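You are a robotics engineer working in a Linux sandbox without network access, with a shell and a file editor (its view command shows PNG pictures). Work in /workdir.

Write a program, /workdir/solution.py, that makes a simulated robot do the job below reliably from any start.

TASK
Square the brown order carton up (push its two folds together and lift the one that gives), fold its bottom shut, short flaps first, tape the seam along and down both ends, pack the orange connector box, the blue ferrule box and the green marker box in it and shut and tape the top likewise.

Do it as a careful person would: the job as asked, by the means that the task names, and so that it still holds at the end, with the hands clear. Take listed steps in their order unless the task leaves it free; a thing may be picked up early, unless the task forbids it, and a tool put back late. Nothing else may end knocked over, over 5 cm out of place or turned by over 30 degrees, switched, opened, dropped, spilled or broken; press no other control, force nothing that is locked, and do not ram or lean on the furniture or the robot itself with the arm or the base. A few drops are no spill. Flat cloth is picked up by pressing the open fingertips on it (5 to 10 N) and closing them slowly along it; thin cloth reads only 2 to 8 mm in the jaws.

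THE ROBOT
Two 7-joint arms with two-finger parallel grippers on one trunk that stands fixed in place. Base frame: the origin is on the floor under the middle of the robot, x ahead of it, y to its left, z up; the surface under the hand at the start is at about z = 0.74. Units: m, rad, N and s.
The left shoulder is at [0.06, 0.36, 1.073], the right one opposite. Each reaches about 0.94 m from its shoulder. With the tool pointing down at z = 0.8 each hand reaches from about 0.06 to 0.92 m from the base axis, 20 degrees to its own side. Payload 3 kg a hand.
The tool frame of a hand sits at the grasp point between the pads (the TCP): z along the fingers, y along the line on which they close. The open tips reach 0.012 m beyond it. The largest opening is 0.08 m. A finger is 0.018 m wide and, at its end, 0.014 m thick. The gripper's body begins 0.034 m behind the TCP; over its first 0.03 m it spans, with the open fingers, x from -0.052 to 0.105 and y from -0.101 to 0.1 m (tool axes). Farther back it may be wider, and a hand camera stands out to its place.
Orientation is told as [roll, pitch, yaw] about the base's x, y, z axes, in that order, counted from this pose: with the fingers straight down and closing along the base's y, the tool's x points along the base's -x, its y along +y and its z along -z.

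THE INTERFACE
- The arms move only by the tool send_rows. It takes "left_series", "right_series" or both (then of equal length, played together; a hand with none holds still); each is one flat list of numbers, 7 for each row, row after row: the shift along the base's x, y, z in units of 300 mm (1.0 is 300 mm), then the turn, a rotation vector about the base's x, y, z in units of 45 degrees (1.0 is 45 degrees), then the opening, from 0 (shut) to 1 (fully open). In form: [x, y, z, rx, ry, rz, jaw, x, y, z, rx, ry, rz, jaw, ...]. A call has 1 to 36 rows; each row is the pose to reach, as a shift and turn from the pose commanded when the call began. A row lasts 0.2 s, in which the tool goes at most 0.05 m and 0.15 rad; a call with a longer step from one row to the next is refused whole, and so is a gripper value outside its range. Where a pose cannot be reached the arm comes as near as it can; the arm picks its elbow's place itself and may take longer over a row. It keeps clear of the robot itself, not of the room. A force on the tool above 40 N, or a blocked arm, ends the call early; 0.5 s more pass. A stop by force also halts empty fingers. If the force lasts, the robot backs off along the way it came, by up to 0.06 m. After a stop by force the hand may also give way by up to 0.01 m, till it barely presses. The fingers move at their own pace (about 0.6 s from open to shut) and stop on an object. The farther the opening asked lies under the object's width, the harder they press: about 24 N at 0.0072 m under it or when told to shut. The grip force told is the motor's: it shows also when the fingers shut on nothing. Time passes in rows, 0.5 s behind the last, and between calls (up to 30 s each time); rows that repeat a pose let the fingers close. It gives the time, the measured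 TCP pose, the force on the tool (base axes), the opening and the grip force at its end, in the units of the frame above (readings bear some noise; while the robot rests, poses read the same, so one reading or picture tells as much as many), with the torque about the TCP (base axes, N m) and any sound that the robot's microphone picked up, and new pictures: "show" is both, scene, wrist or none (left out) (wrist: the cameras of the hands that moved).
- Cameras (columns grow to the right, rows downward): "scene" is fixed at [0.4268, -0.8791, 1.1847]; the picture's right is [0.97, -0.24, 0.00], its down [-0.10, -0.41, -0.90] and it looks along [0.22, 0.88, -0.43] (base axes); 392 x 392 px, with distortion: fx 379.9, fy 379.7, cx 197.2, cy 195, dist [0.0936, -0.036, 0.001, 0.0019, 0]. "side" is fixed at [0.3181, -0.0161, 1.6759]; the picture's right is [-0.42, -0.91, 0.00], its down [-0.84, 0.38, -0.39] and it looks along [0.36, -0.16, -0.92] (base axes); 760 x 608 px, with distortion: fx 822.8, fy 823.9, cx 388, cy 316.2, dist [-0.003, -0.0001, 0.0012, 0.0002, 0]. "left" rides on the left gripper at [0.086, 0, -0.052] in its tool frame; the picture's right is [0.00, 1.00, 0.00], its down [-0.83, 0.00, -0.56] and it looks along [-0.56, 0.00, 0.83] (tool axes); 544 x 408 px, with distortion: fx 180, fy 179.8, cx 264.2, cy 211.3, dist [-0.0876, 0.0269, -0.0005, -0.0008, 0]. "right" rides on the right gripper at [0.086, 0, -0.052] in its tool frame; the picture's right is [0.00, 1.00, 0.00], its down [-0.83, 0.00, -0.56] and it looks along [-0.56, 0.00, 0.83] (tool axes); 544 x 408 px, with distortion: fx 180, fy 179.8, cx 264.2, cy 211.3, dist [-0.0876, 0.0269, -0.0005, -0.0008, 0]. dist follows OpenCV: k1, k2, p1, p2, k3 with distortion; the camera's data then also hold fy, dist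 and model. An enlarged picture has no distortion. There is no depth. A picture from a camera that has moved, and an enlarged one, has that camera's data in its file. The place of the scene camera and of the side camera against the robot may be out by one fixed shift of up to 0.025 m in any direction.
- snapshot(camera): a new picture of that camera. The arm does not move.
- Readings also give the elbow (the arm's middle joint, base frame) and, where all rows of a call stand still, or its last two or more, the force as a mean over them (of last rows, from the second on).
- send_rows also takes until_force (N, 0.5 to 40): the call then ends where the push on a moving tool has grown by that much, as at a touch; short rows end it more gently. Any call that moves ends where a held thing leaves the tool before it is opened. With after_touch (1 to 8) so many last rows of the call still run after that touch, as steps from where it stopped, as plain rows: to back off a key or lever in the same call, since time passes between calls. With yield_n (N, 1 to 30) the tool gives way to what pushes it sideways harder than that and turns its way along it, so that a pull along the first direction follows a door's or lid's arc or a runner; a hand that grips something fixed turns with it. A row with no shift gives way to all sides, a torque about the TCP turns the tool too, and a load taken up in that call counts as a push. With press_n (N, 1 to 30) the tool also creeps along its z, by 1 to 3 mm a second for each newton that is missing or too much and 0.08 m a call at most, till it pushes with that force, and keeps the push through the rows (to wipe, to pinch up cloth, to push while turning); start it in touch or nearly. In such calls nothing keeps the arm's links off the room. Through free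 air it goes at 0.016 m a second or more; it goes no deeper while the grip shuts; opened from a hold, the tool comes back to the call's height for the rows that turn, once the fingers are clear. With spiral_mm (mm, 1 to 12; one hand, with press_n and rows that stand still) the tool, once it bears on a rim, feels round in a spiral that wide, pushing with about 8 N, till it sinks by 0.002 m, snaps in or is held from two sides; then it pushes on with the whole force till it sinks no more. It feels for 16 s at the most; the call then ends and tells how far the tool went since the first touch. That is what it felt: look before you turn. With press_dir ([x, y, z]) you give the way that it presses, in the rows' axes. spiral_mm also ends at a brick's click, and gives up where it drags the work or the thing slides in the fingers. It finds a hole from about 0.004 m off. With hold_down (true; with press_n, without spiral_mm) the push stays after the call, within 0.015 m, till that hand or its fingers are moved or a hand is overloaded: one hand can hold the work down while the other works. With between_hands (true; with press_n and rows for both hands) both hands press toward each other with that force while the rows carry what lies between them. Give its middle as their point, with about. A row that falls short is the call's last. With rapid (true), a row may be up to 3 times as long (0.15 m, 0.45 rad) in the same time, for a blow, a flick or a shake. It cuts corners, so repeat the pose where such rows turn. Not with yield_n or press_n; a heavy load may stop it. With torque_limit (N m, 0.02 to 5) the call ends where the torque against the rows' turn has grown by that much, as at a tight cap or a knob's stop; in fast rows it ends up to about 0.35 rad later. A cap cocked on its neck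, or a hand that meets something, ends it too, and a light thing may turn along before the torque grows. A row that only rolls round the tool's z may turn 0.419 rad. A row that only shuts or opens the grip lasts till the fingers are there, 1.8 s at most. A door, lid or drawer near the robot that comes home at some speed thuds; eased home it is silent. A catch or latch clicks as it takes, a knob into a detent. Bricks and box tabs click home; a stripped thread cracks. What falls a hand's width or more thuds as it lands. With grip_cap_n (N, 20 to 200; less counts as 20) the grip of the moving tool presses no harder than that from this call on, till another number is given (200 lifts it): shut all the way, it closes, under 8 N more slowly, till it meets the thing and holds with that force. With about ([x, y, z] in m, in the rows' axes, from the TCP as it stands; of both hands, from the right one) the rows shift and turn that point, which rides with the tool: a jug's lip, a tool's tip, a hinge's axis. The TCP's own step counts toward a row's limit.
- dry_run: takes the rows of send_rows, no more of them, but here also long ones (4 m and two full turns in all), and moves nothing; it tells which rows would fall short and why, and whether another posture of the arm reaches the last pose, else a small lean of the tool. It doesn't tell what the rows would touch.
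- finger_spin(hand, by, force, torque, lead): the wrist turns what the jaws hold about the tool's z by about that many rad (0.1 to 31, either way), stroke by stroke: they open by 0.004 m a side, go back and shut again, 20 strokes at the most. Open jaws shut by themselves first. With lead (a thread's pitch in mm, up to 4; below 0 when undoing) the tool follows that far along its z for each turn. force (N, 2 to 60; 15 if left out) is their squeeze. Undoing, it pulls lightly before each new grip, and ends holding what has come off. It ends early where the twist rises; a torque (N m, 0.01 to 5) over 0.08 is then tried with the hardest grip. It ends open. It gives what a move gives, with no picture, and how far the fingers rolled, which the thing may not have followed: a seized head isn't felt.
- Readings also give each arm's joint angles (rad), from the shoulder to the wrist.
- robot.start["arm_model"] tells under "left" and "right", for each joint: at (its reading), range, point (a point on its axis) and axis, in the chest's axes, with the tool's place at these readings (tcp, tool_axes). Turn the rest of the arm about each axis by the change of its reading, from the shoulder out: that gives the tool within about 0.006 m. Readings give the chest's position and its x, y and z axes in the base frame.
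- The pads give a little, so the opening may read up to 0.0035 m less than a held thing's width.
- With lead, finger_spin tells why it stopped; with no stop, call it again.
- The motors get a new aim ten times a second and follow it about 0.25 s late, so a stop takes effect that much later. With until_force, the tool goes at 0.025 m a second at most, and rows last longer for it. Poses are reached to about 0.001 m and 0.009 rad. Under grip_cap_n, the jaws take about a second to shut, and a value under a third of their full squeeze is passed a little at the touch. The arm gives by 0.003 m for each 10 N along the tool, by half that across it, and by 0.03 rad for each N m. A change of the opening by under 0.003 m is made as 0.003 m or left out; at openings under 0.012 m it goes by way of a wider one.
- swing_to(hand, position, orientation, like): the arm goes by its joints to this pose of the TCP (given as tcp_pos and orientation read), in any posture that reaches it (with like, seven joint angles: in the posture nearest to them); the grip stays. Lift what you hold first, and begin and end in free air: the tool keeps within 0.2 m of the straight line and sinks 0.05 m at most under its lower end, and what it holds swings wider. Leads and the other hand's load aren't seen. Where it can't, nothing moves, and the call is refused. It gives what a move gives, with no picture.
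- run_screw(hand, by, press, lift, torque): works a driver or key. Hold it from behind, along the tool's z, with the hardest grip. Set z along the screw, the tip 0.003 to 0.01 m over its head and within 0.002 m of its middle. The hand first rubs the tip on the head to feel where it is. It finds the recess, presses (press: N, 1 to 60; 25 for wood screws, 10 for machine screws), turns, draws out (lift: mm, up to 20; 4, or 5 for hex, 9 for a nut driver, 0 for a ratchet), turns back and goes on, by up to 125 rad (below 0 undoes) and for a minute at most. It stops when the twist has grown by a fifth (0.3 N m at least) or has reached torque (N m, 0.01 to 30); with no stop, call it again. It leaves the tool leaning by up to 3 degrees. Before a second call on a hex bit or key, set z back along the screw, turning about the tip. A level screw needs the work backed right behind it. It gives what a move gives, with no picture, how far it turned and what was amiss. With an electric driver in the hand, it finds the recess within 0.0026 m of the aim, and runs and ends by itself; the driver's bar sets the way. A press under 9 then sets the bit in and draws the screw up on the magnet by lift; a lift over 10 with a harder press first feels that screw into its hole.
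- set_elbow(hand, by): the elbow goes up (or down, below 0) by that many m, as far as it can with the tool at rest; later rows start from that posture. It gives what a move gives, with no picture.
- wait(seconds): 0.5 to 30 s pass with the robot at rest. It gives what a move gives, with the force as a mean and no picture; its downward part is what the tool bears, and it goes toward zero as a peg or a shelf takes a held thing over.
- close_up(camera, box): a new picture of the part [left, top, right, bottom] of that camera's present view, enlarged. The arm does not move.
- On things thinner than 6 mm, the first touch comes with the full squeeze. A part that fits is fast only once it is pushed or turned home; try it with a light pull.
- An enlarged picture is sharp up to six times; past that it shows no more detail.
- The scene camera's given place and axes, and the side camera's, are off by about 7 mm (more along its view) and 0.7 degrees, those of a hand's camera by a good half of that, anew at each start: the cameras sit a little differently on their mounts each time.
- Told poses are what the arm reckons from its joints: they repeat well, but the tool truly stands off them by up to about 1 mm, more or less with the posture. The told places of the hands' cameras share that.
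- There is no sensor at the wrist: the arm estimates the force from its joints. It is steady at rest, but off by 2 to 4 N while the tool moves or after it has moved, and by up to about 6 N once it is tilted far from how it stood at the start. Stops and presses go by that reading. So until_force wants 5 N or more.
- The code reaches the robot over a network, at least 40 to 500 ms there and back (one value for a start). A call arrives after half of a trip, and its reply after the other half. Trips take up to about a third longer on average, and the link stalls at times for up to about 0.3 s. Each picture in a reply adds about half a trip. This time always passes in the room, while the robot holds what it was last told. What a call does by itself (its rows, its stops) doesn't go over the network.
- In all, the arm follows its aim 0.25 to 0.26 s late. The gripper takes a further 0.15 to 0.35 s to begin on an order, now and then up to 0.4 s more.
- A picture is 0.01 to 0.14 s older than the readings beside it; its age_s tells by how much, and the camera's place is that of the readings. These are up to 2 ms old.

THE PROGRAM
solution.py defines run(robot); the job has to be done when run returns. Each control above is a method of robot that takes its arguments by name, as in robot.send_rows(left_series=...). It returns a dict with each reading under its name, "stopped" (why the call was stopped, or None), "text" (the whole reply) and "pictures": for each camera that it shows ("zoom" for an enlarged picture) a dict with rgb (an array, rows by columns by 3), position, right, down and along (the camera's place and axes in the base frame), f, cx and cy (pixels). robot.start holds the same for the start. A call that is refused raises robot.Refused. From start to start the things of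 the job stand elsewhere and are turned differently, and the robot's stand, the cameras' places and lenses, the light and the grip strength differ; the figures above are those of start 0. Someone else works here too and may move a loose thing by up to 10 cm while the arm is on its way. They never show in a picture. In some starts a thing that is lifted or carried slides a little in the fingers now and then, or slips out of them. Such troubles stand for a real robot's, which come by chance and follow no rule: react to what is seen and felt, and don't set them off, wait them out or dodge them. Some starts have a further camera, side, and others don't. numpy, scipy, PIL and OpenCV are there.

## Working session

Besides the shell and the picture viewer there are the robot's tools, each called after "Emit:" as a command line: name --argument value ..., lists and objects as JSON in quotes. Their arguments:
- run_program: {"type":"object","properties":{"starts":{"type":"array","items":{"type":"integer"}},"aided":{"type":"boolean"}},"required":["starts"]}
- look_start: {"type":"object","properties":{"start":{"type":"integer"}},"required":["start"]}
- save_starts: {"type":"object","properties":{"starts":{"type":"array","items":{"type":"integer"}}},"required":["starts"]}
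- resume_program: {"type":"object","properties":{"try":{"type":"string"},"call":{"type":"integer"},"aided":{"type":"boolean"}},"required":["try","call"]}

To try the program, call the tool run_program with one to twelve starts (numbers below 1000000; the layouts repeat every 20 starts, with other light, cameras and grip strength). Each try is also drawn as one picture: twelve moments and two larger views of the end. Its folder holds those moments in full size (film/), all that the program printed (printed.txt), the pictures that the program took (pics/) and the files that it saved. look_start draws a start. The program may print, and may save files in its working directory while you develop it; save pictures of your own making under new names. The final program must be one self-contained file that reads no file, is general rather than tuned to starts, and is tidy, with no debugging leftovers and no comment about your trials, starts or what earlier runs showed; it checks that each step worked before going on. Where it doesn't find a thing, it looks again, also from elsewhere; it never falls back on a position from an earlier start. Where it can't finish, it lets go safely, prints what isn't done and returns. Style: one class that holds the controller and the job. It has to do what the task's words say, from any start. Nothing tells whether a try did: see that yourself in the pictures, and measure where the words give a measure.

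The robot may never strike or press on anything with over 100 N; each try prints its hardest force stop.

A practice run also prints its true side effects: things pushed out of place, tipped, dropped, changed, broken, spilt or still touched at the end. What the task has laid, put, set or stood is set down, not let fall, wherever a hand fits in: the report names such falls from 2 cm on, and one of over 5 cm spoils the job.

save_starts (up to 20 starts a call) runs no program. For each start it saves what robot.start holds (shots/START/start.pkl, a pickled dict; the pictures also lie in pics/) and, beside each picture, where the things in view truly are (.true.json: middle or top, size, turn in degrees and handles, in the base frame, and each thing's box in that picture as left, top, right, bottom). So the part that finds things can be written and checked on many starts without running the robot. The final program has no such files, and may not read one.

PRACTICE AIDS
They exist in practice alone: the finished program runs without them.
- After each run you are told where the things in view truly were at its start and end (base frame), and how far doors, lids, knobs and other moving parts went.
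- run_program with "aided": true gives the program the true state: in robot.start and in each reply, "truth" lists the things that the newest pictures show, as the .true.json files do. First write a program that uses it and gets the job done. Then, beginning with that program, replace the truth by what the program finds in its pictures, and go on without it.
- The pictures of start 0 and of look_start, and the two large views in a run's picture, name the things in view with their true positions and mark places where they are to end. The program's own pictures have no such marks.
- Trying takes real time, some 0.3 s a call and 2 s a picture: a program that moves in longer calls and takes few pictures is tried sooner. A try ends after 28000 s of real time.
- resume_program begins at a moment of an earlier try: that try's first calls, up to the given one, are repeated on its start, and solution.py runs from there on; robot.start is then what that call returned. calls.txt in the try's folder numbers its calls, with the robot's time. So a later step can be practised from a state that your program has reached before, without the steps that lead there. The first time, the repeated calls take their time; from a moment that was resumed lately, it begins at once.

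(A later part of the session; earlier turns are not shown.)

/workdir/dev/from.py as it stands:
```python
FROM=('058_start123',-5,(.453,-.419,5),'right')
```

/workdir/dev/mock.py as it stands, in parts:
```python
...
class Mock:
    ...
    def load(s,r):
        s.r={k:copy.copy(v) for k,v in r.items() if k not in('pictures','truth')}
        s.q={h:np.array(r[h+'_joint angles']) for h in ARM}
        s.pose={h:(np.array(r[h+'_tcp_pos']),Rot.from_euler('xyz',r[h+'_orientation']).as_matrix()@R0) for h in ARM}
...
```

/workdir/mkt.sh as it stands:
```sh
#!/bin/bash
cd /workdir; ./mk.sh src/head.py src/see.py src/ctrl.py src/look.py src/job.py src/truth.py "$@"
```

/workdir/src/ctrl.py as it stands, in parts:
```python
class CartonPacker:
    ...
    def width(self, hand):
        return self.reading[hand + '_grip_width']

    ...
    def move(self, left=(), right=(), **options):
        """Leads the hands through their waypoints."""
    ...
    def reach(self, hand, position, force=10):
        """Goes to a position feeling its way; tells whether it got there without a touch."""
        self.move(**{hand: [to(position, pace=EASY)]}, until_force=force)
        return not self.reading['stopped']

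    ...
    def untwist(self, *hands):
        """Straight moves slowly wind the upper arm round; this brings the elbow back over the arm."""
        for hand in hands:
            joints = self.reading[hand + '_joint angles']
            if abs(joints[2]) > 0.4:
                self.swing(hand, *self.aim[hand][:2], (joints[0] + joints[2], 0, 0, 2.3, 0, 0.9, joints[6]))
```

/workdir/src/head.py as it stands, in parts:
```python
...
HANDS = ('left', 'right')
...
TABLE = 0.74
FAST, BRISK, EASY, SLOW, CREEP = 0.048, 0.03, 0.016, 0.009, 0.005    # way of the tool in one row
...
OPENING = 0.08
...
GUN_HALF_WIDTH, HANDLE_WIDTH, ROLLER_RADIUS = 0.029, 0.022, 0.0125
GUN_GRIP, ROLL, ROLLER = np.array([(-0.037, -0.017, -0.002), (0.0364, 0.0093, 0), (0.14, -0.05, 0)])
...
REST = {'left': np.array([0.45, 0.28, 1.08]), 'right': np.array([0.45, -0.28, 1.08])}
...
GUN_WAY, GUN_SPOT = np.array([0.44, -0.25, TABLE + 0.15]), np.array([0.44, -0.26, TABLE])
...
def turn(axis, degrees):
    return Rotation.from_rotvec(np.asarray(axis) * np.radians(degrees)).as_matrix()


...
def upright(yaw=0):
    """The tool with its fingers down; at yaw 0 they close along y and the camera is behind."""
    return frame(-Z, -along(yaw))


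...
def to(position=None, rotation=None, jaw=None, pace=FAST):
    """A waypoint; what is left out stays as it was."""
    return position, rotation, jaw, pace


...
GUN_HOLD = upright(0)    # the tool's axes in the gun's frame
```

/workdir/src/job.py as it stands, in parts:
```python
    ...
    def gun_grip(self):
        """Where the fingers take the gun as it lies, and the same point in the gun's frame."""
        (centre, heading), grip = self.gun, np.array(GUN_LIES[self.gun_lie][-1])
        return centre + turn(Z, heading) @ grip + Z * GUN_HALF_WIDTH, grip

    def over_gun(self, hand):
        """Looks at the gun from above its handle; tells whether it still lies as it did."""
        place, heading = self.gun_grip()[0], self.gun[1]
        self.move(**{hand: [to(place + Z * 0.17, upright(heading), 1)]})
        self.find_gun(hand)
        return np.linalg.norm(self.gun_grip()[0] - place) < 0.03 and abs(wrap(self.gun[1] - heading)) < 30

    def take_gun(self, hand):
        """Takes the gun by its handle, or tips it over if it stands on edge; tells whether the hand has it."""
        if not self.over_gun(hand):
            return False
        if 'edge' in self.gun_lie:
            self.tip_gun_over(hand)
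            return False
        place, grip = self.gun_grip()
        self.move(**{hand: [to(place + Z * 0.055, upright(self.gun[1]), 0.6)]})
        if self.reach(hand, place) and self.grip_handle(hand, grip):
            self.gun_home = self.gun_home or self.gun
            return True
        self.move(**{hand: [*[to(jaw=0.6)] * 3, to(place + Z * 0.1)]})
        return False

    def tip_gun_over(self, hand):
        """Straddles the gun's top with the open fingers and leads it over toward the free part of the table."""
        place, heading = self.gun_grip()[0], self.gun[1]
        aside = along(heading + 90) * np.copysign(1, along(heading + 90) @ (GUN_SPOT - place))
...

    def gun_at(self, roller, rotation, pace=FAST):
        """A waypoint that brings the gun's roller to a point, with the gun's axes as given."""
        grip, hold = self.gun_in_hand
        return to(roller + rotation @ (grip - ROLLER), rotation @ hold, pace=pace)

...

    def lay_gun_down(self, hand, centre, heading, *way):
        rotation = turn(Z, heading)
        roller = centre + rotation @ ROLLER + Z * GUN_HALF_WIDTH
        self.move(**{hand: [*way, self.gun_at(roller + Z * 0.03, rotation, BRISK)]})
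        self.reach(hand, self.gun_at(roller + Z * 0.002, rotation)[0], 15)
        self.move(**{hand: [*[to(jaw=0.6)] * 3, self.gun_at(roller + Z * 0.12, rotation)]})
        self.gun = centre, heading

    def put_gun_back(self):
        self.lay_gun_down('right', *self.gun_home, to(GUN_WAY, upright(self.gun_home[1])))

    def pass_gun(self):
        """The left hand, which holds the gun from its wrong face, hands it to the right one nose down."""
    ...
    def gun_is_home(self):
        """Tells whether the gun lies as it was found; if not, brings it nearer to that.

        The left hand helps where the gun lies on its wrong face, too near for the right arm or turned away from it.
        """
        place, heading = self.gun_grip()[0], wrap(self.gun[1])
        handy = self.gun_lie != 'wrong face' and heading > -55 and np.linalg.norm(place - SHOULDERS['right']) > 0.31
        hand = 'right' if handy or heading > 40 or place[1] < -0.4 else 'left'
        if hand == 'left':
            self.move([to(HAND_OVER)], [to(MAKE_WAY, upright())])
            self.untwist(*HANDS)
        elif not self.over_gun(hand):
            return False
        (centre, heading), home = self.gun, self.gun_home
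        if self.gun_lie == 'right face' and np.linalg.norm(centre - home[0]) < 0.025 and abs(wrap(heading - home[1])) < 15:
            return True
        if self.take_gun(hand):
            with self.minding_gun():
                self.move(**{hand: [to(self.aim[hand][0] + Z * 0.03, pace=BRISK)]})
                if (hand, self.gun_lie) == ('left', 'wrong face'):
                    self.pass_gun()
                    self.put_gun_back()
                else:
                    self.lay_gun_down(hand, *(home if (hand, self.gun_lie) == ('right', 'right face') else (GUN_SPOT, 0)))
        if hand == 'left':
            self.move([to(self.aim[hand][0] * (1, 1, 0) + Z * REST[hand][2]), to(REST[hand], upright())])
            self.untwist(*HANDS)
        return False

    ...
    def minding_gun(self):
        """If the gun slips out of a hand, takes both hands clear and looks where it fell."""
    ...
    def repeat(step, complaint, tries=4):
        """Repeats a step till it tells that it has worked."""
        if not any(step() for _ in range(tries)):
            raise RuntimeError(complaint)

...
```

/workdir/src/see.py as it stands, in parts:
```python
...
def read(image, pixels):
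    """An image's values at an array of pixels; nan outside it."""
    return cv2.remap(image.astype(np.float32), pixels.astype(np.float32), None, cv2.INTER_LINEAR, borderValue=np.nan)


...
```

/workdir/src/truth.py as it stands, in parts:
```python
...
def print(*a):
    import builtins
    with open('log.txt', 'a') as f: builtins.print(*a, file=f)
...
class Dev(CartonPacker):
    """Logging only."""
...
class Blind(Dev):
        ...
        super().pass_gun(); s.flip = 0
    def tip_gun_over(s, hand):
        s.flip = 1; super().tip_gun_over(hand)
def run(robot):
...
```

```bash
cd /workdir && cut -c1-190 runs/062_start123/log.txt | sed -n '8,$p'| head -50
```

```text
#9 t250 take_gun<gun_is_home |r p[ 0.419 -0.481  0.822] 
#10 t253 take_gun<gun_is_home |r p[ 0.42  -0.481  0.766] 
#11 t255 grip_handle<take_gun |r p[ 0.42  -0.481  0.766] w21.8 g42 M[ 0.  -0.1 -0.1] 
#12 t255 gun_is_home<<module> |r p[ 0.419 -0.481  0.796] e[-1.6 -0.  -0.5] F[ 0. -1. -5.] w21.8 g41 M[-0.   0.3 -0. ] 
#13 t256 lay_gun_down<gun_is_home |r p[ 0.417 -0.44   0.796] F[ 1. -3. -5.] w21.8 g41 M[ 0.1  0.3 -0. ] 
#14 t259 lay_gun_down<gun_is_home |r p[ 0.417 -0.439  0.769] w21.8 g40 M[-0.   0.3 -0. ] 
#15 t262 lay_gun_down<gun_is_home |r p[ 0.417 -0.439  0.887] 
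#16 t263 over_gun<gun_is_home |r p[ 0.417 -0.439  0.937] 
    V4 gun side right face [ 0.452 -0.419] 5 err [2.8 0.8] -0.1 z0.769 tilt0 age0
#18 t266 <module><_run_code |r p[ 0.45 -0.28  1.08] 
#19 t268 overlook<find_carton |l p[0.359 0.289 1.096] |r p[ 0.358 -0.051  1.096] 
    V5 carton [0.496 0.117] 14.7 d[ 7. -2.] 2.8 err[ 2.3 -0.5] 0.2 age0 [-3. 90. 90. 90. 90.] cpu0.1
       flaps [90. 90. 90. 90.] kbf=90 ktf=1 kw=92 fbf=90 ftf=1 lbf=90 ltf=0 lw=88 rbf=90 rtf=0 rw=88
```

```bash
cd /workdir && cut -c1-190 runs/062_start123/log.txt | head -8; sed -n 105,110p runs/058_start123/calls.txt; head -3 runs/062_start123/calls.txt; sed -n 106,110p runs/062_start123/calls.txt;  sed -n 106,110p runs/061_start123/calls.txt
```

```text
#1 t240 minding_gun<__exit__ |l p[0.459 0.277 1.082] |r p[ 0.449 -0.29   1.071] 
#2 t241 minding_gun<__exit__ |l p[0.45 0.28 1.08] |r p[ 0.449 -0.28   1.079] 
    V1 gun side right face [ 0.452 -0.453] 13 err [3.2 3.8] 0.2 z0.769 tilt0 age0
#5 t246 over_gun<gun_is_home |r p[ 0.419 -0.478  0.936] e[-1.4  0.  -0.8] 
    V2 gun side right face [ 0.453 -0.455] 13 err [3.6 1.6] 0.1 z0.769 tilt0 age0
#7 t248 over_gun<take_gun |r p[ 0.42  -0.481  0.936] 
    V3 gun side right face [ 0.452 -0.456] 13 err [3.4 1.3] 0.2 z0.769 tilt0 age0
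#9 t250 take_gun<gun_is_home |r p[ 0.419 -0.481  0.822] 
105 226.0 s send_rows
106 228.8 s send_rows
107 231.9 s send_rows
108 237.2 s send_rows
109 238.2 s send_rows
110 240.3 s swing_to
1 2.8 s send_rows
2 3.0 s snapshot
3 3.2 s snapshot
106 228.8 s send_rows
107 233.7 s send_rows
108 239.7 s send_rows
109 240.6 s send_rows
110 242.7 s swing_to
106 228.8 s send_rows
107 231.9 s send_rows
108 237.2 s send_rows
109 238.2 s send_rows
110 240.3 s swing_to
```

Emit:
resume_program --try "061_start123" --call 111 --aided true

```text
start 123: the program ran to its end; ended at 275 s after 20 calls; force stops 0; side effects: none; picture: runs/063_start123/film.png
truly, at the start (base frame, m): brown order carton middle [0.379, -0.024, 0.742], turned -72.0 degrees; orange connector box middle [0.366, 0.286, 0.76], turned -137.0 degrees; brown order carton inside top [0.336, -0.038, 0.823], turned -72.0 degrees; blue ferrule box middle [0.354, 0.166, 0.758], turned -137.0 degrees; green marker box middle [0.596, 0.235, 0.756], turned 120.0 degrees; brown order carton back top flap middle [0.514, -0.149, 0.751], turned to 0.0 degrees (shut 90.0, open 0.0); brown order carton front top flap middle [0.466, 0.003, 0.742], turned to 0.0 degrees (shut 90.0, open 0.0); carton leaflet middle [0.786, -0.177, 0.873], turned -101.0 degrees; brown order carton back wall middle [0.427, -0.177, 0.751], turned to 178.0 degrees (shut 90.0, open 0.0); brown order carton left top flap middle [0.453, 0.031, 0.748], turned to 0.0 degrees (shut 90.0, open 0.0); brown order carton left wall middle [0.37, 0.005, 0.748], turned to 2.0 degrees (shut 90.0, open 0.0); brown order carton back bottom flap middle [0.34, -0.204, 0.751], turned to 0.0 degrees (shut 90.0, open 0.0); brown order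 carton front bottom flap middle [0.292, -0.052, 0.742], turned to 0.0 degrees (shut 90.0, open 0.0); brown order carton left bottom flap middle [0.286, -0.022, 0.748], turned to 0.0 degrees (shut 90.0, open 0.0); blue tape gun middle [0.45, -0.421, 0.769], turned 5.0 degrees
truly, at the end (base frame, m): brown order carton middle [0.476, 0.198, 0.871], turned -165.0 degrees; orange connector box middle [0.722, 0.324, 0.76], turned -90.0 degrees; brown order carton inside top [0.497, 0.119, 0.916], turned -165.0 degrees; blue ferrule box middle [0.64, 0.323, 0.758], turned -90.0 degrees; green marker box middle [0.8, 0.325, 0.756], turned 90.0 degrees; brown order carton right bottom flap middle [0.425, 0.099, 0.918], turned to 90.0 degrees (shut 90.0, open 0.0); brown order carton front bottom flap middle [0.486, 0.159, 0.922], turned to 90.2 degrees (shut 90.0, open 0.0); brown order carton back bottom flap middle [0.501, 0.078, 0.922], turned to 90.2 degrees (shut 90.0, open 0.0); brown order carton right wall middle [0.385, 0.09, 0.871], turned to 87.6 degrees (shut 90.0, open 0.0); brown order carton back wall middle [0.511, 0.038, 0.871], turned to 92.4 degrees (shut 90.0, open 0.0); brown order carton left bottom flap middle [0.562, 0.138, 0.918], turned to 89.9 degrees (shut 90.0, open 0.0); brown order carton right top flap middle [0.385, 0.09, 0.784], turned to 0.0 degrees (shut 90.0, open 0.0); brown order carton front top flap middle [0.476, 0.197, 0.78], turned to 0.9 degrees (shut 90.0, open 0.0); brown order carton left wall middle [0.602, 0.146, 0.871], turned to 87.6 degrees (shut 90.0, open 0.0); brown order carton back top flap middle [0.511, 0.039, 0.78], turned to 0.9 degrees (shut 90.0, open 0.0); brown order carton left top flap middle [0.602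, 0.146, 0.784], turned to 0.0 degrees (shut 90.0, open 0.0)
truly, parts that move: brown order carton back top flap turns from 90 (shut) to 0 (open) degrees: 0 at the start, 0 to 0.9 on the way, 0.9 at the end; brown order carton front top flap turns from 90 (shut) to 0 (open) degrees: 0 at the start, 0 to 0.9 on the way, 0.9 at the end; brown order carton back wall turns from 90 (shut) to 0 (open) degrees: 178 at the start, 92.4 to 178 on the way, 92.4 at the end; brown order carton left top flap turns from 90 (shut) to 0 (open) degrees: 0 at the start, 0 to 0 on the way, 0 at the end; brown order carton left wall turns from 90 (shut) to 0 (open) degrees: 2 at the start, 2 to 87.6 on the way, 87.6 at the end; brown order carton back bottom flap turns from 90 (shut) to 0 (open) degrees: 0 at the start, 0 to 90.2 on the way, 90.2 at the end; brown order carton front bottom flap turns from 90 (shut) to 0 (open) degrees: 0 at the start, 0 to 90.2 on the way, 90.2 at the end; brown order carton left bottom flap turns from 90 (shut) to 0 (open) degrees: 0 at the start, 0 to 89.9 on the way, 89.9 at the end
```

```bash
cd /workdir && cut -c1-190 runs/063_start123/log.txt | head -50; sed -n 106,108p runs/063_start123/calls.txt
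```

```text
#1 t246 minding_gun<__exit__ |l p[0.45 0.28 1.08] |r p[ 0.45  -0.281  1.08 ] 
    V1 gun side right face [ 0.46  -0.448] 4 err [3.6 3.2] -0.0 z0.769 tilt0 age0
#3 t249 over_gun<gun_is_home |r p[ 0.423 -0.469  0.936] e[-0.5 -1.3 -0.7] 
    V2 gun side right face [ 0.459 -0.45 ] 4 err [3.3 0.8] -0.0 z0.769 tilt0 age0
#5 t251 over_gun<take_gun |r p[ 0.423 -0.471  0.936] 
    V3 gun side right face [ 0.46 -0.45] 4 err [3.9 1. ] 0.1 z0.769 tilt0 age0
#7 t254 take_gun<gun_is_home |r p[ 0.424 -0.471  0.822] e[-0.3 -1.7 -0.3] 
#8 t256 take_gun<gun_is_home |r p[ 0.424 -0.471  0.767] e[-0.1 -1.5 -0.4] 
#9 t258 grip_handle<take_gun |r p[ 0.424 -0.471  0.767] e[-0.1 -1.5 -0.3] w21.8 g41 M[0.  0.2 0.1] 
#10 t260 gun_is_home<<module> |r p[ 0.425 -0.47   0.796] F[-1. -0. -6.] w21.8 g41 M[-0.1  0.1  0. ] 
#11 t261 lay_gun_down<gun_is_home |r p[ 0.418 -0.44   0.797] F[ 1. -3. -5.] w21.8 g41 M[ 0.3  0.3 -0. ] 
#12 t263 lay_gun_down<gun_is_home |r p[ 0.418 -0.44   0.768] w21.8 g41 M[-0.   0.2  0.1] 
#13 t265 lay_gun_down<gun_is_home |r p[ 0.418 -0.441  0.887] e[ 0.1 -1.4  0.3] 
#14 t268 over_gun<gun_is_home |r p[ 0.418 -0.44   0.936] 
    V4 gun side right face [ 0.453 -0.419] 5 err [3.1 0.7] 0.1 z0.769 tilt0 age0
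#16 t271 <module><_run_code |r p[ 0.45 -0.28  1.08] 
#17 t273 overlook<find_carton |l p[0.359 0.288 1.095] |r p[ 0.358 -0.051  1.095] 
    V5 carton [0.496 0.117] 14.7 d[ 7. -2.] 2.8 err[ 2.4 -0.7] 0.2 age0 [-3. 90. 90. 90. 90.] cpu0.1
       flaps [90. 90. 90. 90.] kbf=90 ktf=1 kw=92 fbf=90 ftf=1 lbf=90 ltf=0 lw=88 rbf=90 rtf=0 rw=88
106 228.8 s send_rows
107 233.7 s send_rows
108 239.1 s send_rows
```

```bash
cd /workdir && cat > dev/jump.py <<'E'

def run(robot):
    """Stands the gun on edge on purpose, then runs the recovery."""
    import glob
    s = Dev(robot); s.truth = {}
    st = pickle.load(open(sorted(glob.glob('/workdir/runs/063_start123/views/*seek*'))[-1], 'rb'))[2]
    for k in ('centre', 'heading', 'height', 'flaps', 'gun', 'boxes', 'sizes', 'mounts'): setattr(s, k, st[k])
    s.gun_home = np.array([.453, -.419, TABLE]), 5
    try:
        for x, y, h, twist, pitch, rise in CASES:
            print('=====', x, y, h, twist, pitch)
            s.move([to(REST['left'], upright())], [to(REST['right'], upright())]); s.untwist(*HANDS)
            s.repeat(partial(s.take_gun, 'right'), 'no gun')
            R = turn(Z, h) @ turn(Y, pitch) @ turn(X, twist); roller = np.array([x, y, TABLE + rise]) + R @ ROLLER
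            with s.minding_gun():
                s.move(right=[to(s.aim['right'][0] + Z * .04, pace=SLOW), to(GUN_WAY + Z * .1, pace=.02), s.gun_at(roller + Z * .08 - Y * .06, R, EASY), s.gun_at(roller + Z * .02, R, EASY)])
                s.reach('right', s.gun_at(roller, R)[0], 8)
                s.move(right=[*[to(jaw=1)] * 8, to(s.aim['right'][0] - s.aim['right'][1][:, 2] * .05, pace=SLOW)])
                s.aim['right'] = s.aim['right']; s.move(right=[to(s.aim['right'][0] + Z * .15)])
                raise InterruptedError('right hand')
            s.repeat(s.gun_is_home, 'could not put the tape gun back', 7)
    except s.failures as e: print('Stopped', e)
E
echo "CASES=[(.45,-.25,0,90,25,.113),(.55,-.03,185,-90,49,.087),(.47,-.25,170,-90,10,.085)]" > dev/from.py; ./mkt.sh dev/from.py dev/jump.py; tail -2 runs/063_start123/calls.txt
```

```text
130 274.3 s snapshot
131 274.6 s snapshot
```

Emit:
resume_program --try "063_start123" --call 128 --aided true

```text
start 123: the program ran to its end; ended at 449 s after 90 calls; force stops 0; side effects: none; picture: runs/064_start123/film.png
truly, at the start (base frame, m): brown order carton middle [0.379, -0.024, 0.742], turned -72.0 degrees; orange connector box middle [0.366, 0.286, 0.76], turned -137.0 degrees; brown order carton inside top [0.336, -0.038, 0.823], turned -72.0 degrees; blue ferrule box middle [0.354, 0.166, 0.758], turned -137.0 degrees; green marker box middle [0.596, 0.235, 0.756], turned 120.0 degrees; brown order carton back top flap middle [0.514, -0.149, 0.751], turned to 0.0 degrees (shut 90.0, open 0.0); brown order carton front top flap middle [0.466, 0.003, 0.742], turned to 0.0 degrees (shut 90.0, open 0.0); carton leaflet middle [0.786, -0.177, 0.873], turned -101.0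 degrees; brown order carton back wall middle [0.427, -0.177, 0.751], turned to 178.0 degrees (shut 90.0, open 0.0); brown order carton left top flap middle [0.453, 0.031, 0.748], turned to 0.0 degrees (shut 90.0, open 0.0); brown order carton left wall middle [0.37, 0.005, 0.748], turned to 2.0 degrees (shut 90.0, open 0.0); brown order carton back bottom flap middle [0.34, -0.204, 0.751], turned to 0.0 degrees (shut 90.0, open 0.0); brown order carton front bottom flap middle [0.292, -0.052, 0.742], turned to 0.0 degrees (shut 90.0, open 0.0); brown order carton left bottom flap middle [0.286, -0.022, 0.748], turned to 0.0 degrees (shut 90.0, open 0.0); blue tape gun middle [0.45, -0.421, 0.769], turned 5.0 degrees
truly, at the end (base frame, m): brown order carton middle [0.476, 0.198, 0.871], turned -165.0 degrees; orange connector box middle [0.722, 0.324, 0.76], turned -90.0 degrees; brown order carton inside top [0.497, 0.119, 0.916], turned -165.0 degrees; blue ferrule box middle [0.64, 0.323, 0.758], turned -90.0 degrees; green marker box middle [0.8, 0.325, 0.756], turned 90.0 degrees; brown order carton front bottom flap middle [0.486, 0.159, 0.922], turned to 90.2 degrees (shut 90.0, open 0.0); brown order carton left bottom flap middle [0.562, 0.138, 0.918], turned to 89.9 degrees (shut 90.0, open 0.0); brown order carton right bottom flap middle [0.425, 0.099, 0.918], turned to 90.0 degrees (shut 90.0, open 0.0); brown order carton back bottom flap middle [0.501, 0.078, 0.922], turned to 90.2 degrees (shut 90.0, open 0.0); brown order carton back wall middle [0.511, 0.038, 0.871], turned to 92.4 degrees (shut 90.0, open 0.0); brown order carton right wall middle [0.385, 0.09, 0.871], turned to 87.6 degrees (shut 90.0, open 0.0); blue tape gun middle [0.5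, -0.183, 0.786], turned 51.0 degrees; brown order carton left wall middle [0.602, 0.146, 0.871], turned to 87.6 degrees (shut 90.0, open 0.0); brown order carton front top flap middle [0.476, 0.197, 0.78], turned to 0.9 degrees (shut 90.0, open 0.0); carton leaflet middle [0.787, -0.177, 0.873], turned -100.0 degrees; brown order carton back top flap middle [0.511, 0.039, 0.78], turned to 0.9 degrees (shut 90.0, open 0.0)
truly, parts that move: brown order carton back top flap turns from 90 (shut) to 0 (open) degrees: 0 at the start, 0 to 0.9 on the way, 0.9 at the end; brown order carton front top flap turns from 90 (shut) to 0 (open) degrees: 0 at the start, 0 to 0.9 on the way, 0.9 at the end; brown order carton back wall turns from 90 (shut) to 0 (open) degrees: 178 at the start, 92.4 to 178 on the way, 92.4 at the end; brown order carton left top flap turns from 90 (shut) to 0 (open) degrees: 0 at the start, 0 to 0 on the way, 0 at the end; brown order carton left wall turns from 90 (shut) to 0 (open) degrees: 2 at the start, 2 to 87.6 on the way, 87.6 at the end; brown order carton back bottom flap turns from 90 (shut) to 0 (open) degrees: 0 at the start, 0 to 90.2 on the way, 90.2 at the end; brown order carton front bottom flap turns from 90 (shut) to 0 (open) degrees: 0 at the start, 0 to 90.2 on the way, 90.2 at the end; brown order carton left bottom flap turns from 90 (shut) to 0 (open) degrees: 0 at the start, 0 to 89.9 on the way, 89.9 at the end
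```

```bash
cd /workdir && grep -v "over_gun\|grip_handle\|lay_gun\|minding" runs/064_start123/log.txt | cut -c1-170 | head -90
```

```text
===== 0.45 -0.25 0 90 25
#1 t274 <module><_run_code |l p[0.45  0.281 1.08 ] |r p[ 0.45  -0.281  1.08 ] 
    V1 gun side right face [ 0.453 -0.419] 5 err [3.1 0.6] 0.1 z0.769 tilt0 age0
#4 t278 take_gun<<module> |r p[ 0.418 -0.44   0.822] 
#5 t281 take_gun<<module> |r p[ 0.418 -0.44   0.767] 
#7 t291 <module><_run_code |r p[ 0.41  -0.259  0.883] F[-2. -3. -5.] w21.8 g41 M[-0.2  0.1 -0.1] 
#8 t292 <module><_run_code |r p[ 0.41  -0.249  0.872] F[-2. -1. -5.] w21.8 g41 M[-0.1  0.1 -0.1] 
#9 t293 <module><_run_code |r p[ 0.41  -0.248  0.861] e[0.4 0.3 7.7] w22.6 g40 M[ 0.  -0.7 -0.2] stopped in row 2 (right hand): the force on the tool changed by as much a
#10 t298 <module><_run_code |r p[ 0.41  -0.298  0.86 ] 
#11 t299 <module><_run_code |r p[ 0.409 -0.298  1.011] 
    V2 gun side edge, roll up [ 0.507 -0.281] 21 err [3.4 0.6] -1.7 z0.786 tilt90 age0
    V3 gun side edge, nose up [ 0.506 -0.282] 21 err [2.4 0. ] -1.8 z0.786 tilt90 age0
    V4 gun side edge, roll up [ 0.508 -0.282] 23 err [3.6 0.4] -0.2 z0.786 tilt90 age0
#18 t310 tip_gun_over<take_gun |r p[ 0.54  -0.269  0.93 ] 
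#19 t315 tip_gun_over<take_gun |r p[ 0.54  -0.269  0.83 ] 
#20 t316 tip_gun_over<take_gun |r p[ 0.535 -0.258  0.83 ] 
#21 t318 tip_gun_over<take_gun |r p[ 0.526 -0.236  0.848] 
#22 t322 tip_gun_over<take_gun |r p[ 0.497 -0.168  0.848] 
#23 t324 tip_gun_over<take_gun |r p[ 0.498 -0.167  1.08 ] 
    V5 gun side edge, roll up [ 0.469 -0.214] 49 err [4.  2.3] -1.9 z0.786 tilt90 age0
    V6 gun side edge, nose up [ 0.469 -0.214] 49 err [3.8 1.5] -2.1 z0.786 tilt90 age0
    V7 gun side edge, nose up [ 0.469 -0.214] 49 err [3.7 1.7] -2.0 z0.786 tilt90 age0
#29 t331 tip_gun_over<take_gun |r p[ 0.492 -0.187  0.923] 
#30 t336 tip_gun_over<take_gun |r p[ 0.493 -0.187  0.824] 
#31 t337 tip_gun_over<take_gun |r p[ 0.502 -0.196  0.823] e[ 0.3 -1.3 -0.3] 
#32 t339 tip_gun_over<take_gun |r p[ 0.52  -0.21   0.841] 
#33 t342 tip_gun_over<take_gun |r p[ 0.576 -0.259  0.841] 
#34 t345 tip_gun_over<take_gun |r p[ 0.576 -0.26   1.08 ] e[-0.5 -1.2 -0.2] 
    V8 gun side edge, roll up [ 0.521 -0.272] 23 err [3.1 3.2] 1.0 z0.786 tilt90 age0
    V9 gun side edge, nose up [ 0.52  -0.276] 20 err [ 1.9 -0.6] -2.1 z0.786 tilt90 age0
    V10 gun side edge, nose up [ 0.521 -0.276] 20 err [ 2.7 -0.7] -1.9 z0.786 tilt90 age0
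#40 t352 tip_gun_over<take_gun |r p[ 0.555 -0.264  0.923] e[-0.5 -1.3  0.1] 
#41 t356 tip_gun_over<take_gun |r p[ 0.556 -0.263  0.823] 
#42 t358 tip_gun_over<take_gun |r p[ 0.551 -0.253  0.823] e[-0.2 -1.2  0.3] 
#43 t360 tip_gun_over<take_gun |r p[ 0.543 -0.231  0.841] 
#44 t363 tip_gun_over<take_gun |r p[ 0.517 -0.16   0.841] 
#45 t365 tip_gun_over<take_gun |r p[ 0.517 -0.16   1.08 ] 
    V11 gun side edge, roll up [ 0.486 -0.207] 48 err [3.5 2.5] -1.0 z0.786 tilt90 age0
    V12 gun side edge, nose up [ 0.486 -0.207] 47 err [3.8 1.7] -1.5 z0.786 tilt90 age0
    V13 gun side edge, nose up [ 0.486 -0.207] 48 err [3.7 1.5] -1.4 z0.786 tilt90 age0
#51 t373 tip_gun_over<take_gun |r p[ 0.51  -0.181  0.922] 
#52 t377 tip_gun_over<take_gun |r p[ 0.511 -0.181  0.823] 
#53 t379 tip_gun_over<take_gun |r p[ 0.52  -0.189  0.823] 
#54 t380 tip_gun_over<take_gun |r p[ 0.536 -0.205  0.841] 
#55 t384 tip_gun_over<take_gun |r p[ 0.592 -0.255  0.841] 
#56 t386 tip_gun_over<take_gun |r p[ 0.591 -0.255  1.081] 
    V14 gun side edge, roll up [ 0.532 -0.263] 23 err [3.5 1.3] -0.9 z0.786 tilt90 age0
    V15 gun side edge, roll up [ 0.533 -0.263] 23 err [4.1 0.6] -0.8 z0.786 tilt90 age0
    V16 gun side edge, nose up [ 0.531 -0.264] 22 err [2.2 0.3] -2.1 z0.786 tilt90 age0
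#62 t394 tip_gun_over<take_gun |r p[ 0.565 -0.25   0.922] 
#63 t398 tip_gun_over<take_gun |r p[ 0.565 -0.25   0.824] 
#64 t400 tip_gun_over<take_gun |r p[ 0.561 -0.239  0.823] 
#65 t402 tip_gun_over<take_gun |r p[ 0.552 -0.218  0.841] 
#66 t405 tip_gun_over<take_gun |r p[ 0.525 -0.148  0.841] 
#67 t408 tip_gun_over<take_gun |r p[ 0.524 -0.149  1.08 ] 
    V17 gun side edge, roll up [ 0.494 -0.196] 50 err [2.7 1.8] -0.8 z0.786 tilt90 age0
    V18 gun side edge, roll up [ 0.496 -0.196] 51 err [4.5 2.1] 0.2 z0.786 tilt90 age0
    V19 gun side edge, nose up [ 0.494 -0.197] 50 err [2.8 0.9] -0.9 z0.786 tilt90 age0
#73 t415 tip_gun_over<take_gun |r p[ 0.518 -0.169  0.923] 
#74 t419 tip_gun_over<take_gun |r p[ 0.518 -0.17   0.823] 
#75 t421 tip_gun_over<take_gun |r p[ 0.508 -0.162  0.823] e[ 0.1 -1.3  0.2] 
#76 t422 tip_gun_over<take_gun |r p[ 0.49  -0.147  0.841] 
#77 t426 tip_gun_over<take_gun |r p[ 0.433 -0.099  0.841] 
#78 t428 tip_gun_over<take_gun |r p[ 0.432 -0.099  1.08 ] 
    V20 gun side edge, roll up [ 0.428 -0.155] 78 err [1.2 3. ] -1.0 z0.786 tilt90 age0
    V21 gun side edge, roll up [ 0.43  -0.155] 79 err [2.6 3.2] 0.2 z0.786 tilt90 age0
    V22 gun side edge, roll up [ 0.429 -0.155] 79 err [2.4 3.3] 0.3 z0.786 tilt90 age0
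#84 t436 tip_gun_over<take_gun |r p[ 0.435 -0.121  0.93 ] 
#85 t440 tip_gun_over<take_gun |r p[ 0.436 -0.121  0.83 ] 
#86 t441 tip_gun_over<take_gun |r p[ 0.447 -0.124  0.83 ] e[-0.6 -1.2  0.2] 
#87 t443 tip_gun_over<take_gun |r p[ 0.47  -0.128  0.848] e[-0.3 -1.2 -0.3] 
#88 t447 tip_gun_over<take_gun |r p[ 0.544 -0.142  0.848] 
#89 t449 tip_gun_over<take_gun |r p[ 0.543 -0.142  1.08 ] 
    V23 gun side edge, roll up [ 0.502 -0.179] 52 err [2.  3.8] 0.7 z0.786 tilt90 age0
Stopped could not put the tape gun back
```

```bash
cd /workdir && python - <<'E'
p='src/job.py'; s=open(p).read()
old=s[s.index('    def take_gun(self'):s.index('    def gun_at(self')]
new='''    def take_gun(self, hand):
        """Takes the gun by its handle or, if it stands on edge, by its top; tells whether the hand has it."""
        if not self.over_gun(hand):
            return False
        (place, grip), jaw = self.gun_grip(), 1 if 'edge' in self.gun_lie else 0.6
        self.move(**{hand: [to(place + Z * 0.055, upright(self.gun[1]), jaw)]})
        if self.reach(hand, place) and self.grip_gun(hand, grip):
            self.gun_home = self.gun_home or self.gun
            return True
        self.move(**{hand: [*[to(jaw=jaw)] * 3, to(place + Z * 0.1)]})
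        return False

    def grip_gun(self, hand, grip):
        self.move(**{hand: [to(jaw=0)]})
        self.gun_in_hand = grip, GUN_HOLD
        return -0.004 < self.width(hand) - HANDLE_WIDTH < (0.04 if 'edge' in self.gun_lie else 0.004)

'''
s=s.replace(old,new).replace('grip_handle','grip_gun')
old=s[s.index('    def lay_gun_down(self'):s.index('    def put_gun_back(self')]
new='''    def lay_gun_down(self, hand, centre, heading, *way, tilt=0):
        """Sets the gun on the table; one that stood on edge is tilted so far that it settles on a face."""
        rotation, jaw = turn(Z, heading) @ turn(X, tilt), min(self.width(hand) / OPENING + 0.33, 1)
        roller = centre + rotation @ (ROLLER + Z * GUN_HALF_WIDTH) + Z * GUN_HALF_WIDTH * np.sin(np.radians(tilt))
        self.move(**{hand: [*way, self.gun_at(roller + Z * 0.03, rotation, BRISK)]})
        self.reach(hand, self.gun_at(roller + Z * 0.002, rotation)[0], 15)
        self.move(**{hand: [*[to(jaw=jaw)] * 3, self.gun_at(roller + rotation @ Z * 0.12, rotation)]})
        self.gun = centre, heading

'''
s=s.replace(old,new)
old=s[s.index("                self.move(**{hand: [to(self.aim[hand][0] + Z * 0.03, pace=BRISK)]})"):s.index("        if hand == 'left':\n            self.move([to(self.aim[hand][0] * (1, 1, 0) + Z * REST")]
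new='''                lifted = self.aim[hand][0] + Z * 0.03
                self.move(**{hand: [to(lifted, pace=BRISK), to(np.minimum(lifted, GUN_SPOT + (0.06, 0, 1)), pace=BRISK)]})
                if (hand, self.gun_lie) == ('left', 'wrong face'):
                    self.pass_gun()
                    self.put_gun_back()
                elif (hand, self.gun_lie) == ('right', 'right face'):
                    self.lay_gun_down(hand, *home)
                else:
                    self.lay_gun_down(hand, GUN_SPOT, 0, tilt=50 if hand == 'right' and 'edge' in self.gun_lie else 0)
'''
s=s.replace(old,new)
open(p,'w').write(s)
p='src/truth.py'; s=open(p).read()
s=s.replace("""    def tip_gun_over(s, hand):
        s.flip = 1; super().tip_gun_over(hand)""","""    def lay_gun_down(s, *a, tilt=0):
        super().lay_gun_down(*a, tilt=tilt)
        if tilt: s.flip = 1""")
open(p,'w').write(s)
E
./mkt.sh; for d in .44,-.29,-17,2 .56,-.02,176,4 .52,-.31,71,3 .5,-.15,-120,2 .56,-.02,-170,4 .4,-.5,10,3; do echo == $d; DROP=$d python dev/mock.py 3 2>&1 | grep -i "gun\|seek\|mock" | cut -c1-150; done
```

```text
== .44,-.29,-17,2
MOCK swing fails
mock 3: calls 404, t 912 swings 32 
grip_gun right leaf 0.015 L3 #374 row 0 3 nose
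gun_is_home right leaf 0.025 L3 #375 row 1 3 nose
lay_gun_down right leaf -0.003 L3 #377 row 1 3 nose
pass_gun left carton 0.045 L3 #194 row 5 l7 [0.47 0.11 1.08] [0.4 0.2 0.4 2.2 2.1 1. 0.6]
pass_gun spheres -0.020 L3 #319 row 0 tip roll
pass_gun arms 0.009 L3 #317 row 21 fing fing
grip_gun spheres -0.020 L3 #318 row 0 tip roll
grip_gun arms 0.009 L3 #392 row 0 fing fing
lay_gun_down right margin 0.046 L3 #123 row 4 [-0.3 -0.1 0. 3. 0. 0.3 -0.4] [ 0.36 -0.45 0.85]
minding_gun left carton 0.023 L3 #290 row 0 tip [0.63 0.22 0.98] [-0.1 0.9 0.6 1.1 -0. 1.9 -2.5]
== .56,-.02,176,4
MOCK swing fails
mock 3: calls 412, t 952 swings 32 
take_gun right carton -0.007 L3 #380 row 3 body [0.64 0.05 1. ] [ 0.9 0.5 -0.4 1.7 0.3 0.9 -2.7]
grip_gun right carton -0.021 L3 #306 row 0 nose [0.46 0.02 0.94] [ 0.6 0.5 -0. 1.7 0. 0.9 -2.6]
gun_is_home right leaf -0.030 L3 #382 row 1 17 tail
gun_is_home right carton -0.021 L3 #382 row 0 nose [0.46 0.02 0.97] [ 0.9 0.5 -0.4 1.7 0.2 1. -2.7]
pass_gun left carton 0.045 L3 #198 row 5 l7 [0.47 0.11 1.08] [0.4 0.2 0.4 2.2 2.1 1. 0.6]
pass_gun spheres -0.020 L3 #325 row 0 tip roll
pass_gun arms 0.009 L3 #323 row 21 fing fing
grip_gun spheres -0.020 L3 #324 row 0 tip roll
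grip_gun arms 0.009 L3 #400 row 0 fing fing
lay_gun_down right margin 0.046 L3 #125 row 4 [-0.3 -0.1 0. 3. 0. 0.3 -0.4] [ 0.36 -0.45 0.85]
minding_gun left carton 0.023 L3 #294 row 0 tip [0.63 0.22 0.98] [-0.1 0.9 0.6 1.1 -0. 1.9 -2.5]
== .52,-.31,71,3
MOCK swing fails
MOCK swing fails
MOCK swing fails
MOCK swing fails
mock 3: calls 408, t 932 swings 36 
lay_gun_down right leaf -0.006 L3 #381 row 1 3 nose
pass_gun left carton 0.045 L3 #196 row 5 l7 [0.47 0.11 1.08] [0.4 0.2 0.4 2.2 2.1 1. 0.6]
pass_gun spheres -0.020 L3 #397 row 0 tip roll
pass_gun arms 0.009 L3 #395 row 21 fing fing
grip_gun spheres -0.020 L3 #396 row 0 tip roll
grip_gun arms 0.009 L3 #321 row 0 fing fing
lay_gun_down right margin 0.050 L3 #400 row 4 [-0.7 -0.2 0.5 3. 0.2 0.3 -0.5] [ 0.36 -0.45 0.85]
minding_gun left carton 0.023 L3 #292 row 0 tip [0.63 0.22 0.98] [-0.1 0.9 0.6 1.1 -0. 1.9 -2.5]
== .5,-.15,-120,2
MOCK swing fails
MOCK swing fails
MOCK swing fails
MOCK swing fails
mock 3: calls 463, t 1055 swings 47 
take_gun left carton 0.056 L3 #102 row 3 wr+ [ 0.5 -0.07 1.04] [ 0.7 0.7 0.2 1.6 -0.2 0.8 -1.1]
grip_gun left carton 0.056 L3 #103 row 0 wr+ [ 0.5 -0.07 1.04] [ 0.7 0.7 0.2 1.6 -0.2 0.8 -1.1]
grip_gun right leaf 0.018 L3 #433 row 0 3 nose
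lay_gun_down right leaf -0.003 L3 #207 row 1 3 nose
pass_gun left carton 0.044 L3 #359 row 11 wr+ [ 0.41 -0.01 1.08] [0.3 0.5 0.7 1.9 0.8 0.5 1.3]
pass_gun spheres -0.020 L3 #451 row 0 tip roll
pass_gun arms 0.009 L3 #132 row 21 fing fing
grip_gun spheres -0.020 L3 #450 row 0 tip roll
grip_gun arms 0.009 L3 #221 row 0 fing fing
lay_gun_down right margin 0.051 L3 #454 row 4 [-0.7 -0.2 0.5 3. 0.3 0.3 -0.5] [ 0.36 -0.45 0.85]
minding_gun left carton 0.023 L3 #319 row 0 tip [0.63 0.22 0.98] [-0.1 0.9 0.6 1.1 -0. 1.9 -2.5]
== .56,-.02,-170,4
MOCK swing fails
MOCK swing fails
MOCK swing fails
MOCK swing fails
mock 3: calls 467, t 1063 swings 43 
take_gun left carton -0.012 L3 #333 row 3 body [0.62 0.07 1. ] [ 0.4 0.5 0.2 1.6 -0.1 1. -2.3]
grip_gun left carton -0.012 L3 #334 row 0 body [0.62 0.07 1. ] [ 0.4 0.5 0.2 1.6 -0.1 1. -2.3]
gun_is_home left leaf 0.012 L3 #335 row 1 17 cam
take_gun right margin 0.117 L3 #437 row 3 [-0.2 -0.6 0.7 2.9 0.5 0.8 -0. ] [ 0.36 -0.26 0.94]
grip_gun right margin 0.118 L3 #438 row 0 [-0.2 -0.6 0.7 2.9 0.5 0.8 -0.1] [ 0.36 -0.26 0.94]
lay_gun_down right margin 0.052 L3 #458 row 4 [-0.7 -0.2 0.6 3. 0.3 0.3 -0.6] [ 0.36 -0.45 0.85]
pass_gun left carton 0.045 L3 #362 row 11 wr+ [ 0.41 -0.01 1.08] [0.3 0.5 0.7 1.9 0.8 0.5 1.3]
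pass_gun spheres -0.020 L3 #455 row 0 tip roll
pass_gun arms 0.009 L3 #133 row 21 fing fing
grip_gun spheres -0.020 L3 #454 row 0 tip roll
grip_gun arms 0.009 L3 #223 row 0 fing fing
minding_gun left carton 0.023 L3 #321 row 0 tip [0.63 0.22 0.98] [-0.1 0.9 0.6 1.1 -0. 1.9 -2.5]
== .4,-.5,10,3
MOCK swing fails
MOCK swing fails
MOCK swing fails
MOCK swing fails
mock 3: calls 408, t 925 swings 36 
lay_gun_down right leaf -0.006 L3 #381 row 1 3 nose
pass_gun left carton 0.045 L3 #196 row 5 l7 [0.47 0.11 1.08] [0.4 0.2 0.4 2.2 2.1 1. 0.6]
pass_gun spheres -0.020 L3 #397 row 0 tip roll
pass_gun arms 0.009 L3 #395 row 21 fing fing
grip_gun spheres -0.020 L3 #396 row 0 tip roll
grip_gun arms 0.009 L3 #321 row 0 fing fing
lay_gun_down right margin 0.050 L3 #400 row 4 [-0.7 -0.2 0.5 3. 0.2 0.3 -0.5] [ 0.36 -0.45 0.85]
minding_gun left carton 0.023 L3 #292 row 0 tip [0.63 0.22 0.98] [-0.1 0.9 0.6 1.1 -0. 1.9 -2.5]
```

```bash
cd /workdir && sed -i "s/sys.stdout.write('MOCK swing fails\\\\n')/sys.stdout.write('MOCK swing fails %s %s %s %s %s %.3f\\\\n'%(s.label(),hand,p.round(2),q0.round(1),q.round(1),e))/" dev/mock.py; for d in .44,-.29,-17,2 .52,-.31,71,3 .44,-.29,-17,1; do DROP=$d python dev/mock.py 3 2>&1 | grep -i "mock" | cut -c1-190; done
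```

```text
MOCK swing fails swing<untwist right [ 0.36 -0.45  0.89] [-0.6 -0.3  0.4  3.   0.3  0.5 -0.6] [ 0.6  0.2 -0.8  2.3  0.2  1.  -0.5] 0.171
mock 3: calls 404, t 912 swings 32 
MOCK swing fails swing<untwist right [ 0.36 -0.45  0.89] [-0.6 -0.3  0.4  3.   0.3  0.5 -0.6] [ 0.6  0.2 -0.8  2.3  0.2  1.  -0.5] 0.171
MOCK swing fails swing<untwist right [ 0.36 -0.45  0.89] [-0.6 -0.3  0.4  3.   0.3  0.5 -0.6] [ 0.6  0.2 -0.8  2.3  0.2  1.  -0.5] 0.171
MOCK swing fails swing<untwist right [ 0.36 -0.45  0.89] [-0.6 -0.3  0.4  3.   0.3  0.5 -0.6] [ 0.6  0.2 -0.8  2.3  0.2  1.  -0.5] 0.171
MOCK swing fails swing<untwist right [ 0.36 -0.45  0.89] [-0.6 -0.3  0.4  3.   0.3  0.5 -0.6] [ 0.6  0.2 -0.8  2.3  0.2  1.  -0.5] 0.171
mock 3: calls 408, t 932 swings 36 
MOCK swing fails swing<untwist right [ 0.36 -0.45  0.89] [-0.6 -0.3  0.4  3.   0.3  0.5 -0.6] [ 0.6  0.2 -0.8  2.3  0.2  1.  -0.5] 0.171
MOCK swing fails swing<untwist right [ 0.36 -0.45  0.89] [-0.6 -0.3  0.4  3.   0.3  0.5 -0.6] [ 0.6  0.2 -0.8  2.3  0.2  1.  -0.5] 0.171
MOCK swing fails swing<untwist right [ 0.36 -0.45  0.89] [-0.6 -0.3  0.4  3.   0.3  0.5 -0.6] [ 0.6  0.2 -0.8  2.3  0.2  1.  -0.5] 0.171
MOCK swing fails swing<untwist right [ 0.36 -0.45  0.89] [-0.6 -0.3  0.4  3.   0.3  0.5 -0.6] [ 0.6  0.2 -0.8  2.3  0.2  1.  -0.5] 0.171
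mock 3: calls 355, t 858 swings 35 
```

```bash
cd /workdir && ./mkt.sh dev/from.py dev/jump.py
```

```text
(no output)
```

Emit:
resume_program --try "063_start123" --call 128 --aided true

```text
start 123: the program ran to its end; ended at 473 s after 98 calls; force stops 0; side effects: none; picture: runs/065_start123/film.png
truly, at the start (base frame, m): brown order carton middle [0.379, -0.024, 0.742], turned -72.0 degrees; orange connector box middle [0.366, 0.286, 0.76], turned -137.0 degrees; brown order carton inside top [0.336, -0.038, 0.823], turned -72.0 degrees; blue ferrule box middle [0.354, 0.166, 0.758], turned -137.0 degrees; green marker box middle [0.596, 0.235, 0.756], turned 120.0 degrees; brown order carton back top flap middle [0.514, -0.149, 0.751], turned to 0.0 degrees (shut 90.0, open 0.0); brown order carton front top flap middle [0.466, 0.003, 0.742], turned to 0.0 degrees (shut 90.0, open 0.0); carton leaflet middle [0.786, -0.177, 0.873], turned -101.0 degrees; brown order carton back wall middle [0.427, -0.177, 0.751], turned to 178.0 degrees (shut 90.0, open 0.0); brown order carton left top flap middle [0.453, 0.031, 0.748], turned to 0.0 degrees (shut 90.0, open 0.0); brown order carton left wall middle [0.37, 0.005, 0.748], turned to 2.0 degrees (shut 90.0, open 0.0); brown order carton back bottom flap middle [0.34, -0.204, 0.751], turned to 0.0 degrees (shut 90.0, open 0.0); brown order carton front bottom flap middle [0.292, -0.052, 0.742], turned to 0.0 degrees (shut 90.0, open 0.0); brown order carton left bottom flap middle [0.286, -0.022, 0.748], turned to 0.0 degrees (shut 90.0, open 0.0); blue tape gun middle [0.45, -0.421, 0.769], turned 5.0 degrees
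truly, at the end (base frame, m): brown order carton middle [0.476, 0.198, 0.871], turned -165.0 degrees; orange connector box middle [0.722, 0.324, 0.76], turned -90.0 degrees; brown order carton inside top [0.497, 0.119, 0.916], turned -165.0 degrees; blue ferrule box middle [0.64, 0.323, 0.758], turned -90.0 degrees; green marker box middle [0.8, 0.325, 0.756], turned 90.0 degrees; brown order carton back bottom flap middle [0.501, 0.078, 0.922], turned to 90.2 degrees (shut 90.0, open 0.0); brown order carton back wall middle [0.511, 0.038, 0.871], turned to 92.4 degrees (shut 90.0, open 0.0); brown order carton right bottom flap middle [0.425, 0.099, 0.918], turned to 90.0 degrees (shut 90.0, open 0.0); brown order carton left bottom flap middle [0.562, 0.138, 0.918], turned to 89.9 degrees (shut 90.0, open 0.0); brown order carton front bottom flap middle [0.486, 0.159, 0.922], turned to 90.2 degrees (shut 90.0, open 0.0); blue tape gun middle [0.614, -0.03, 0.807], turned -177.0 degrees; brown order carton left wall middle [0.602, 0.146, 0.871], turned to 87.6 degrees (shut 90.0, open 0.0); brown order carton right wall middle [0.385, 0.09, 0.871], turned to 87.6 degrees (shut 90.0, open 0.0); brown order carton back top flap middle [0.511, 0.039, 0.78], turned to 0.9 degrees (shut 90.0, open 0.0); brown order carton left top flap middle [0.602, 0.146, 0.784], turned to 0.0 degrees (shut 90.0, open 0.0); brown order carton right top flap middle [0.385, 0.09, 0.784], turned to 0.0 degrees (shut 90.0, open 0.0)
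truly, parts that move: brown order carton back top flap turns from 90 (shut) to 0 (open) degrees: 0 at the start, 0 to 0.9 on the way, 0.9 at the end; brown order carton front top flap turns from 90 (shut) to 0 (open) degrees: 0 at the start, 0 to 0.9 on the way, 0.9 at the end; brown order carton back wall turns from 90 (shut) to 0 (open) degrees: 178 at the start, 92.4 to 178 on the way, 92.4 at the end; brown order carton left top flap turns from 90 (shut) to 0 (open) degrees: 0 at the start, 0 to 0 on the way, 0 at the end; brown order carton left wall turns from 90 (shut) to 0 (open) degrees: 2 at the start, 2 to 87.6 on the way, 87.6 at the end; brown order carton back bottom flap turns from 90 (shut) to 0 (open) degrees: 0 at the start, 0 to 90.2 on the way, 90.2 at the end; brown order carton front bottom flap turns from 90 (shut) to 0 (open) degrees: 0 at the start, 0 to 90.2 on the way, 90.2 at the end; brown order carton left bottom flap turns from 90 (shut) to 0 (open) degrees: 0 at the start, 0 to 89.9 on the way, 89.9 at the end
```

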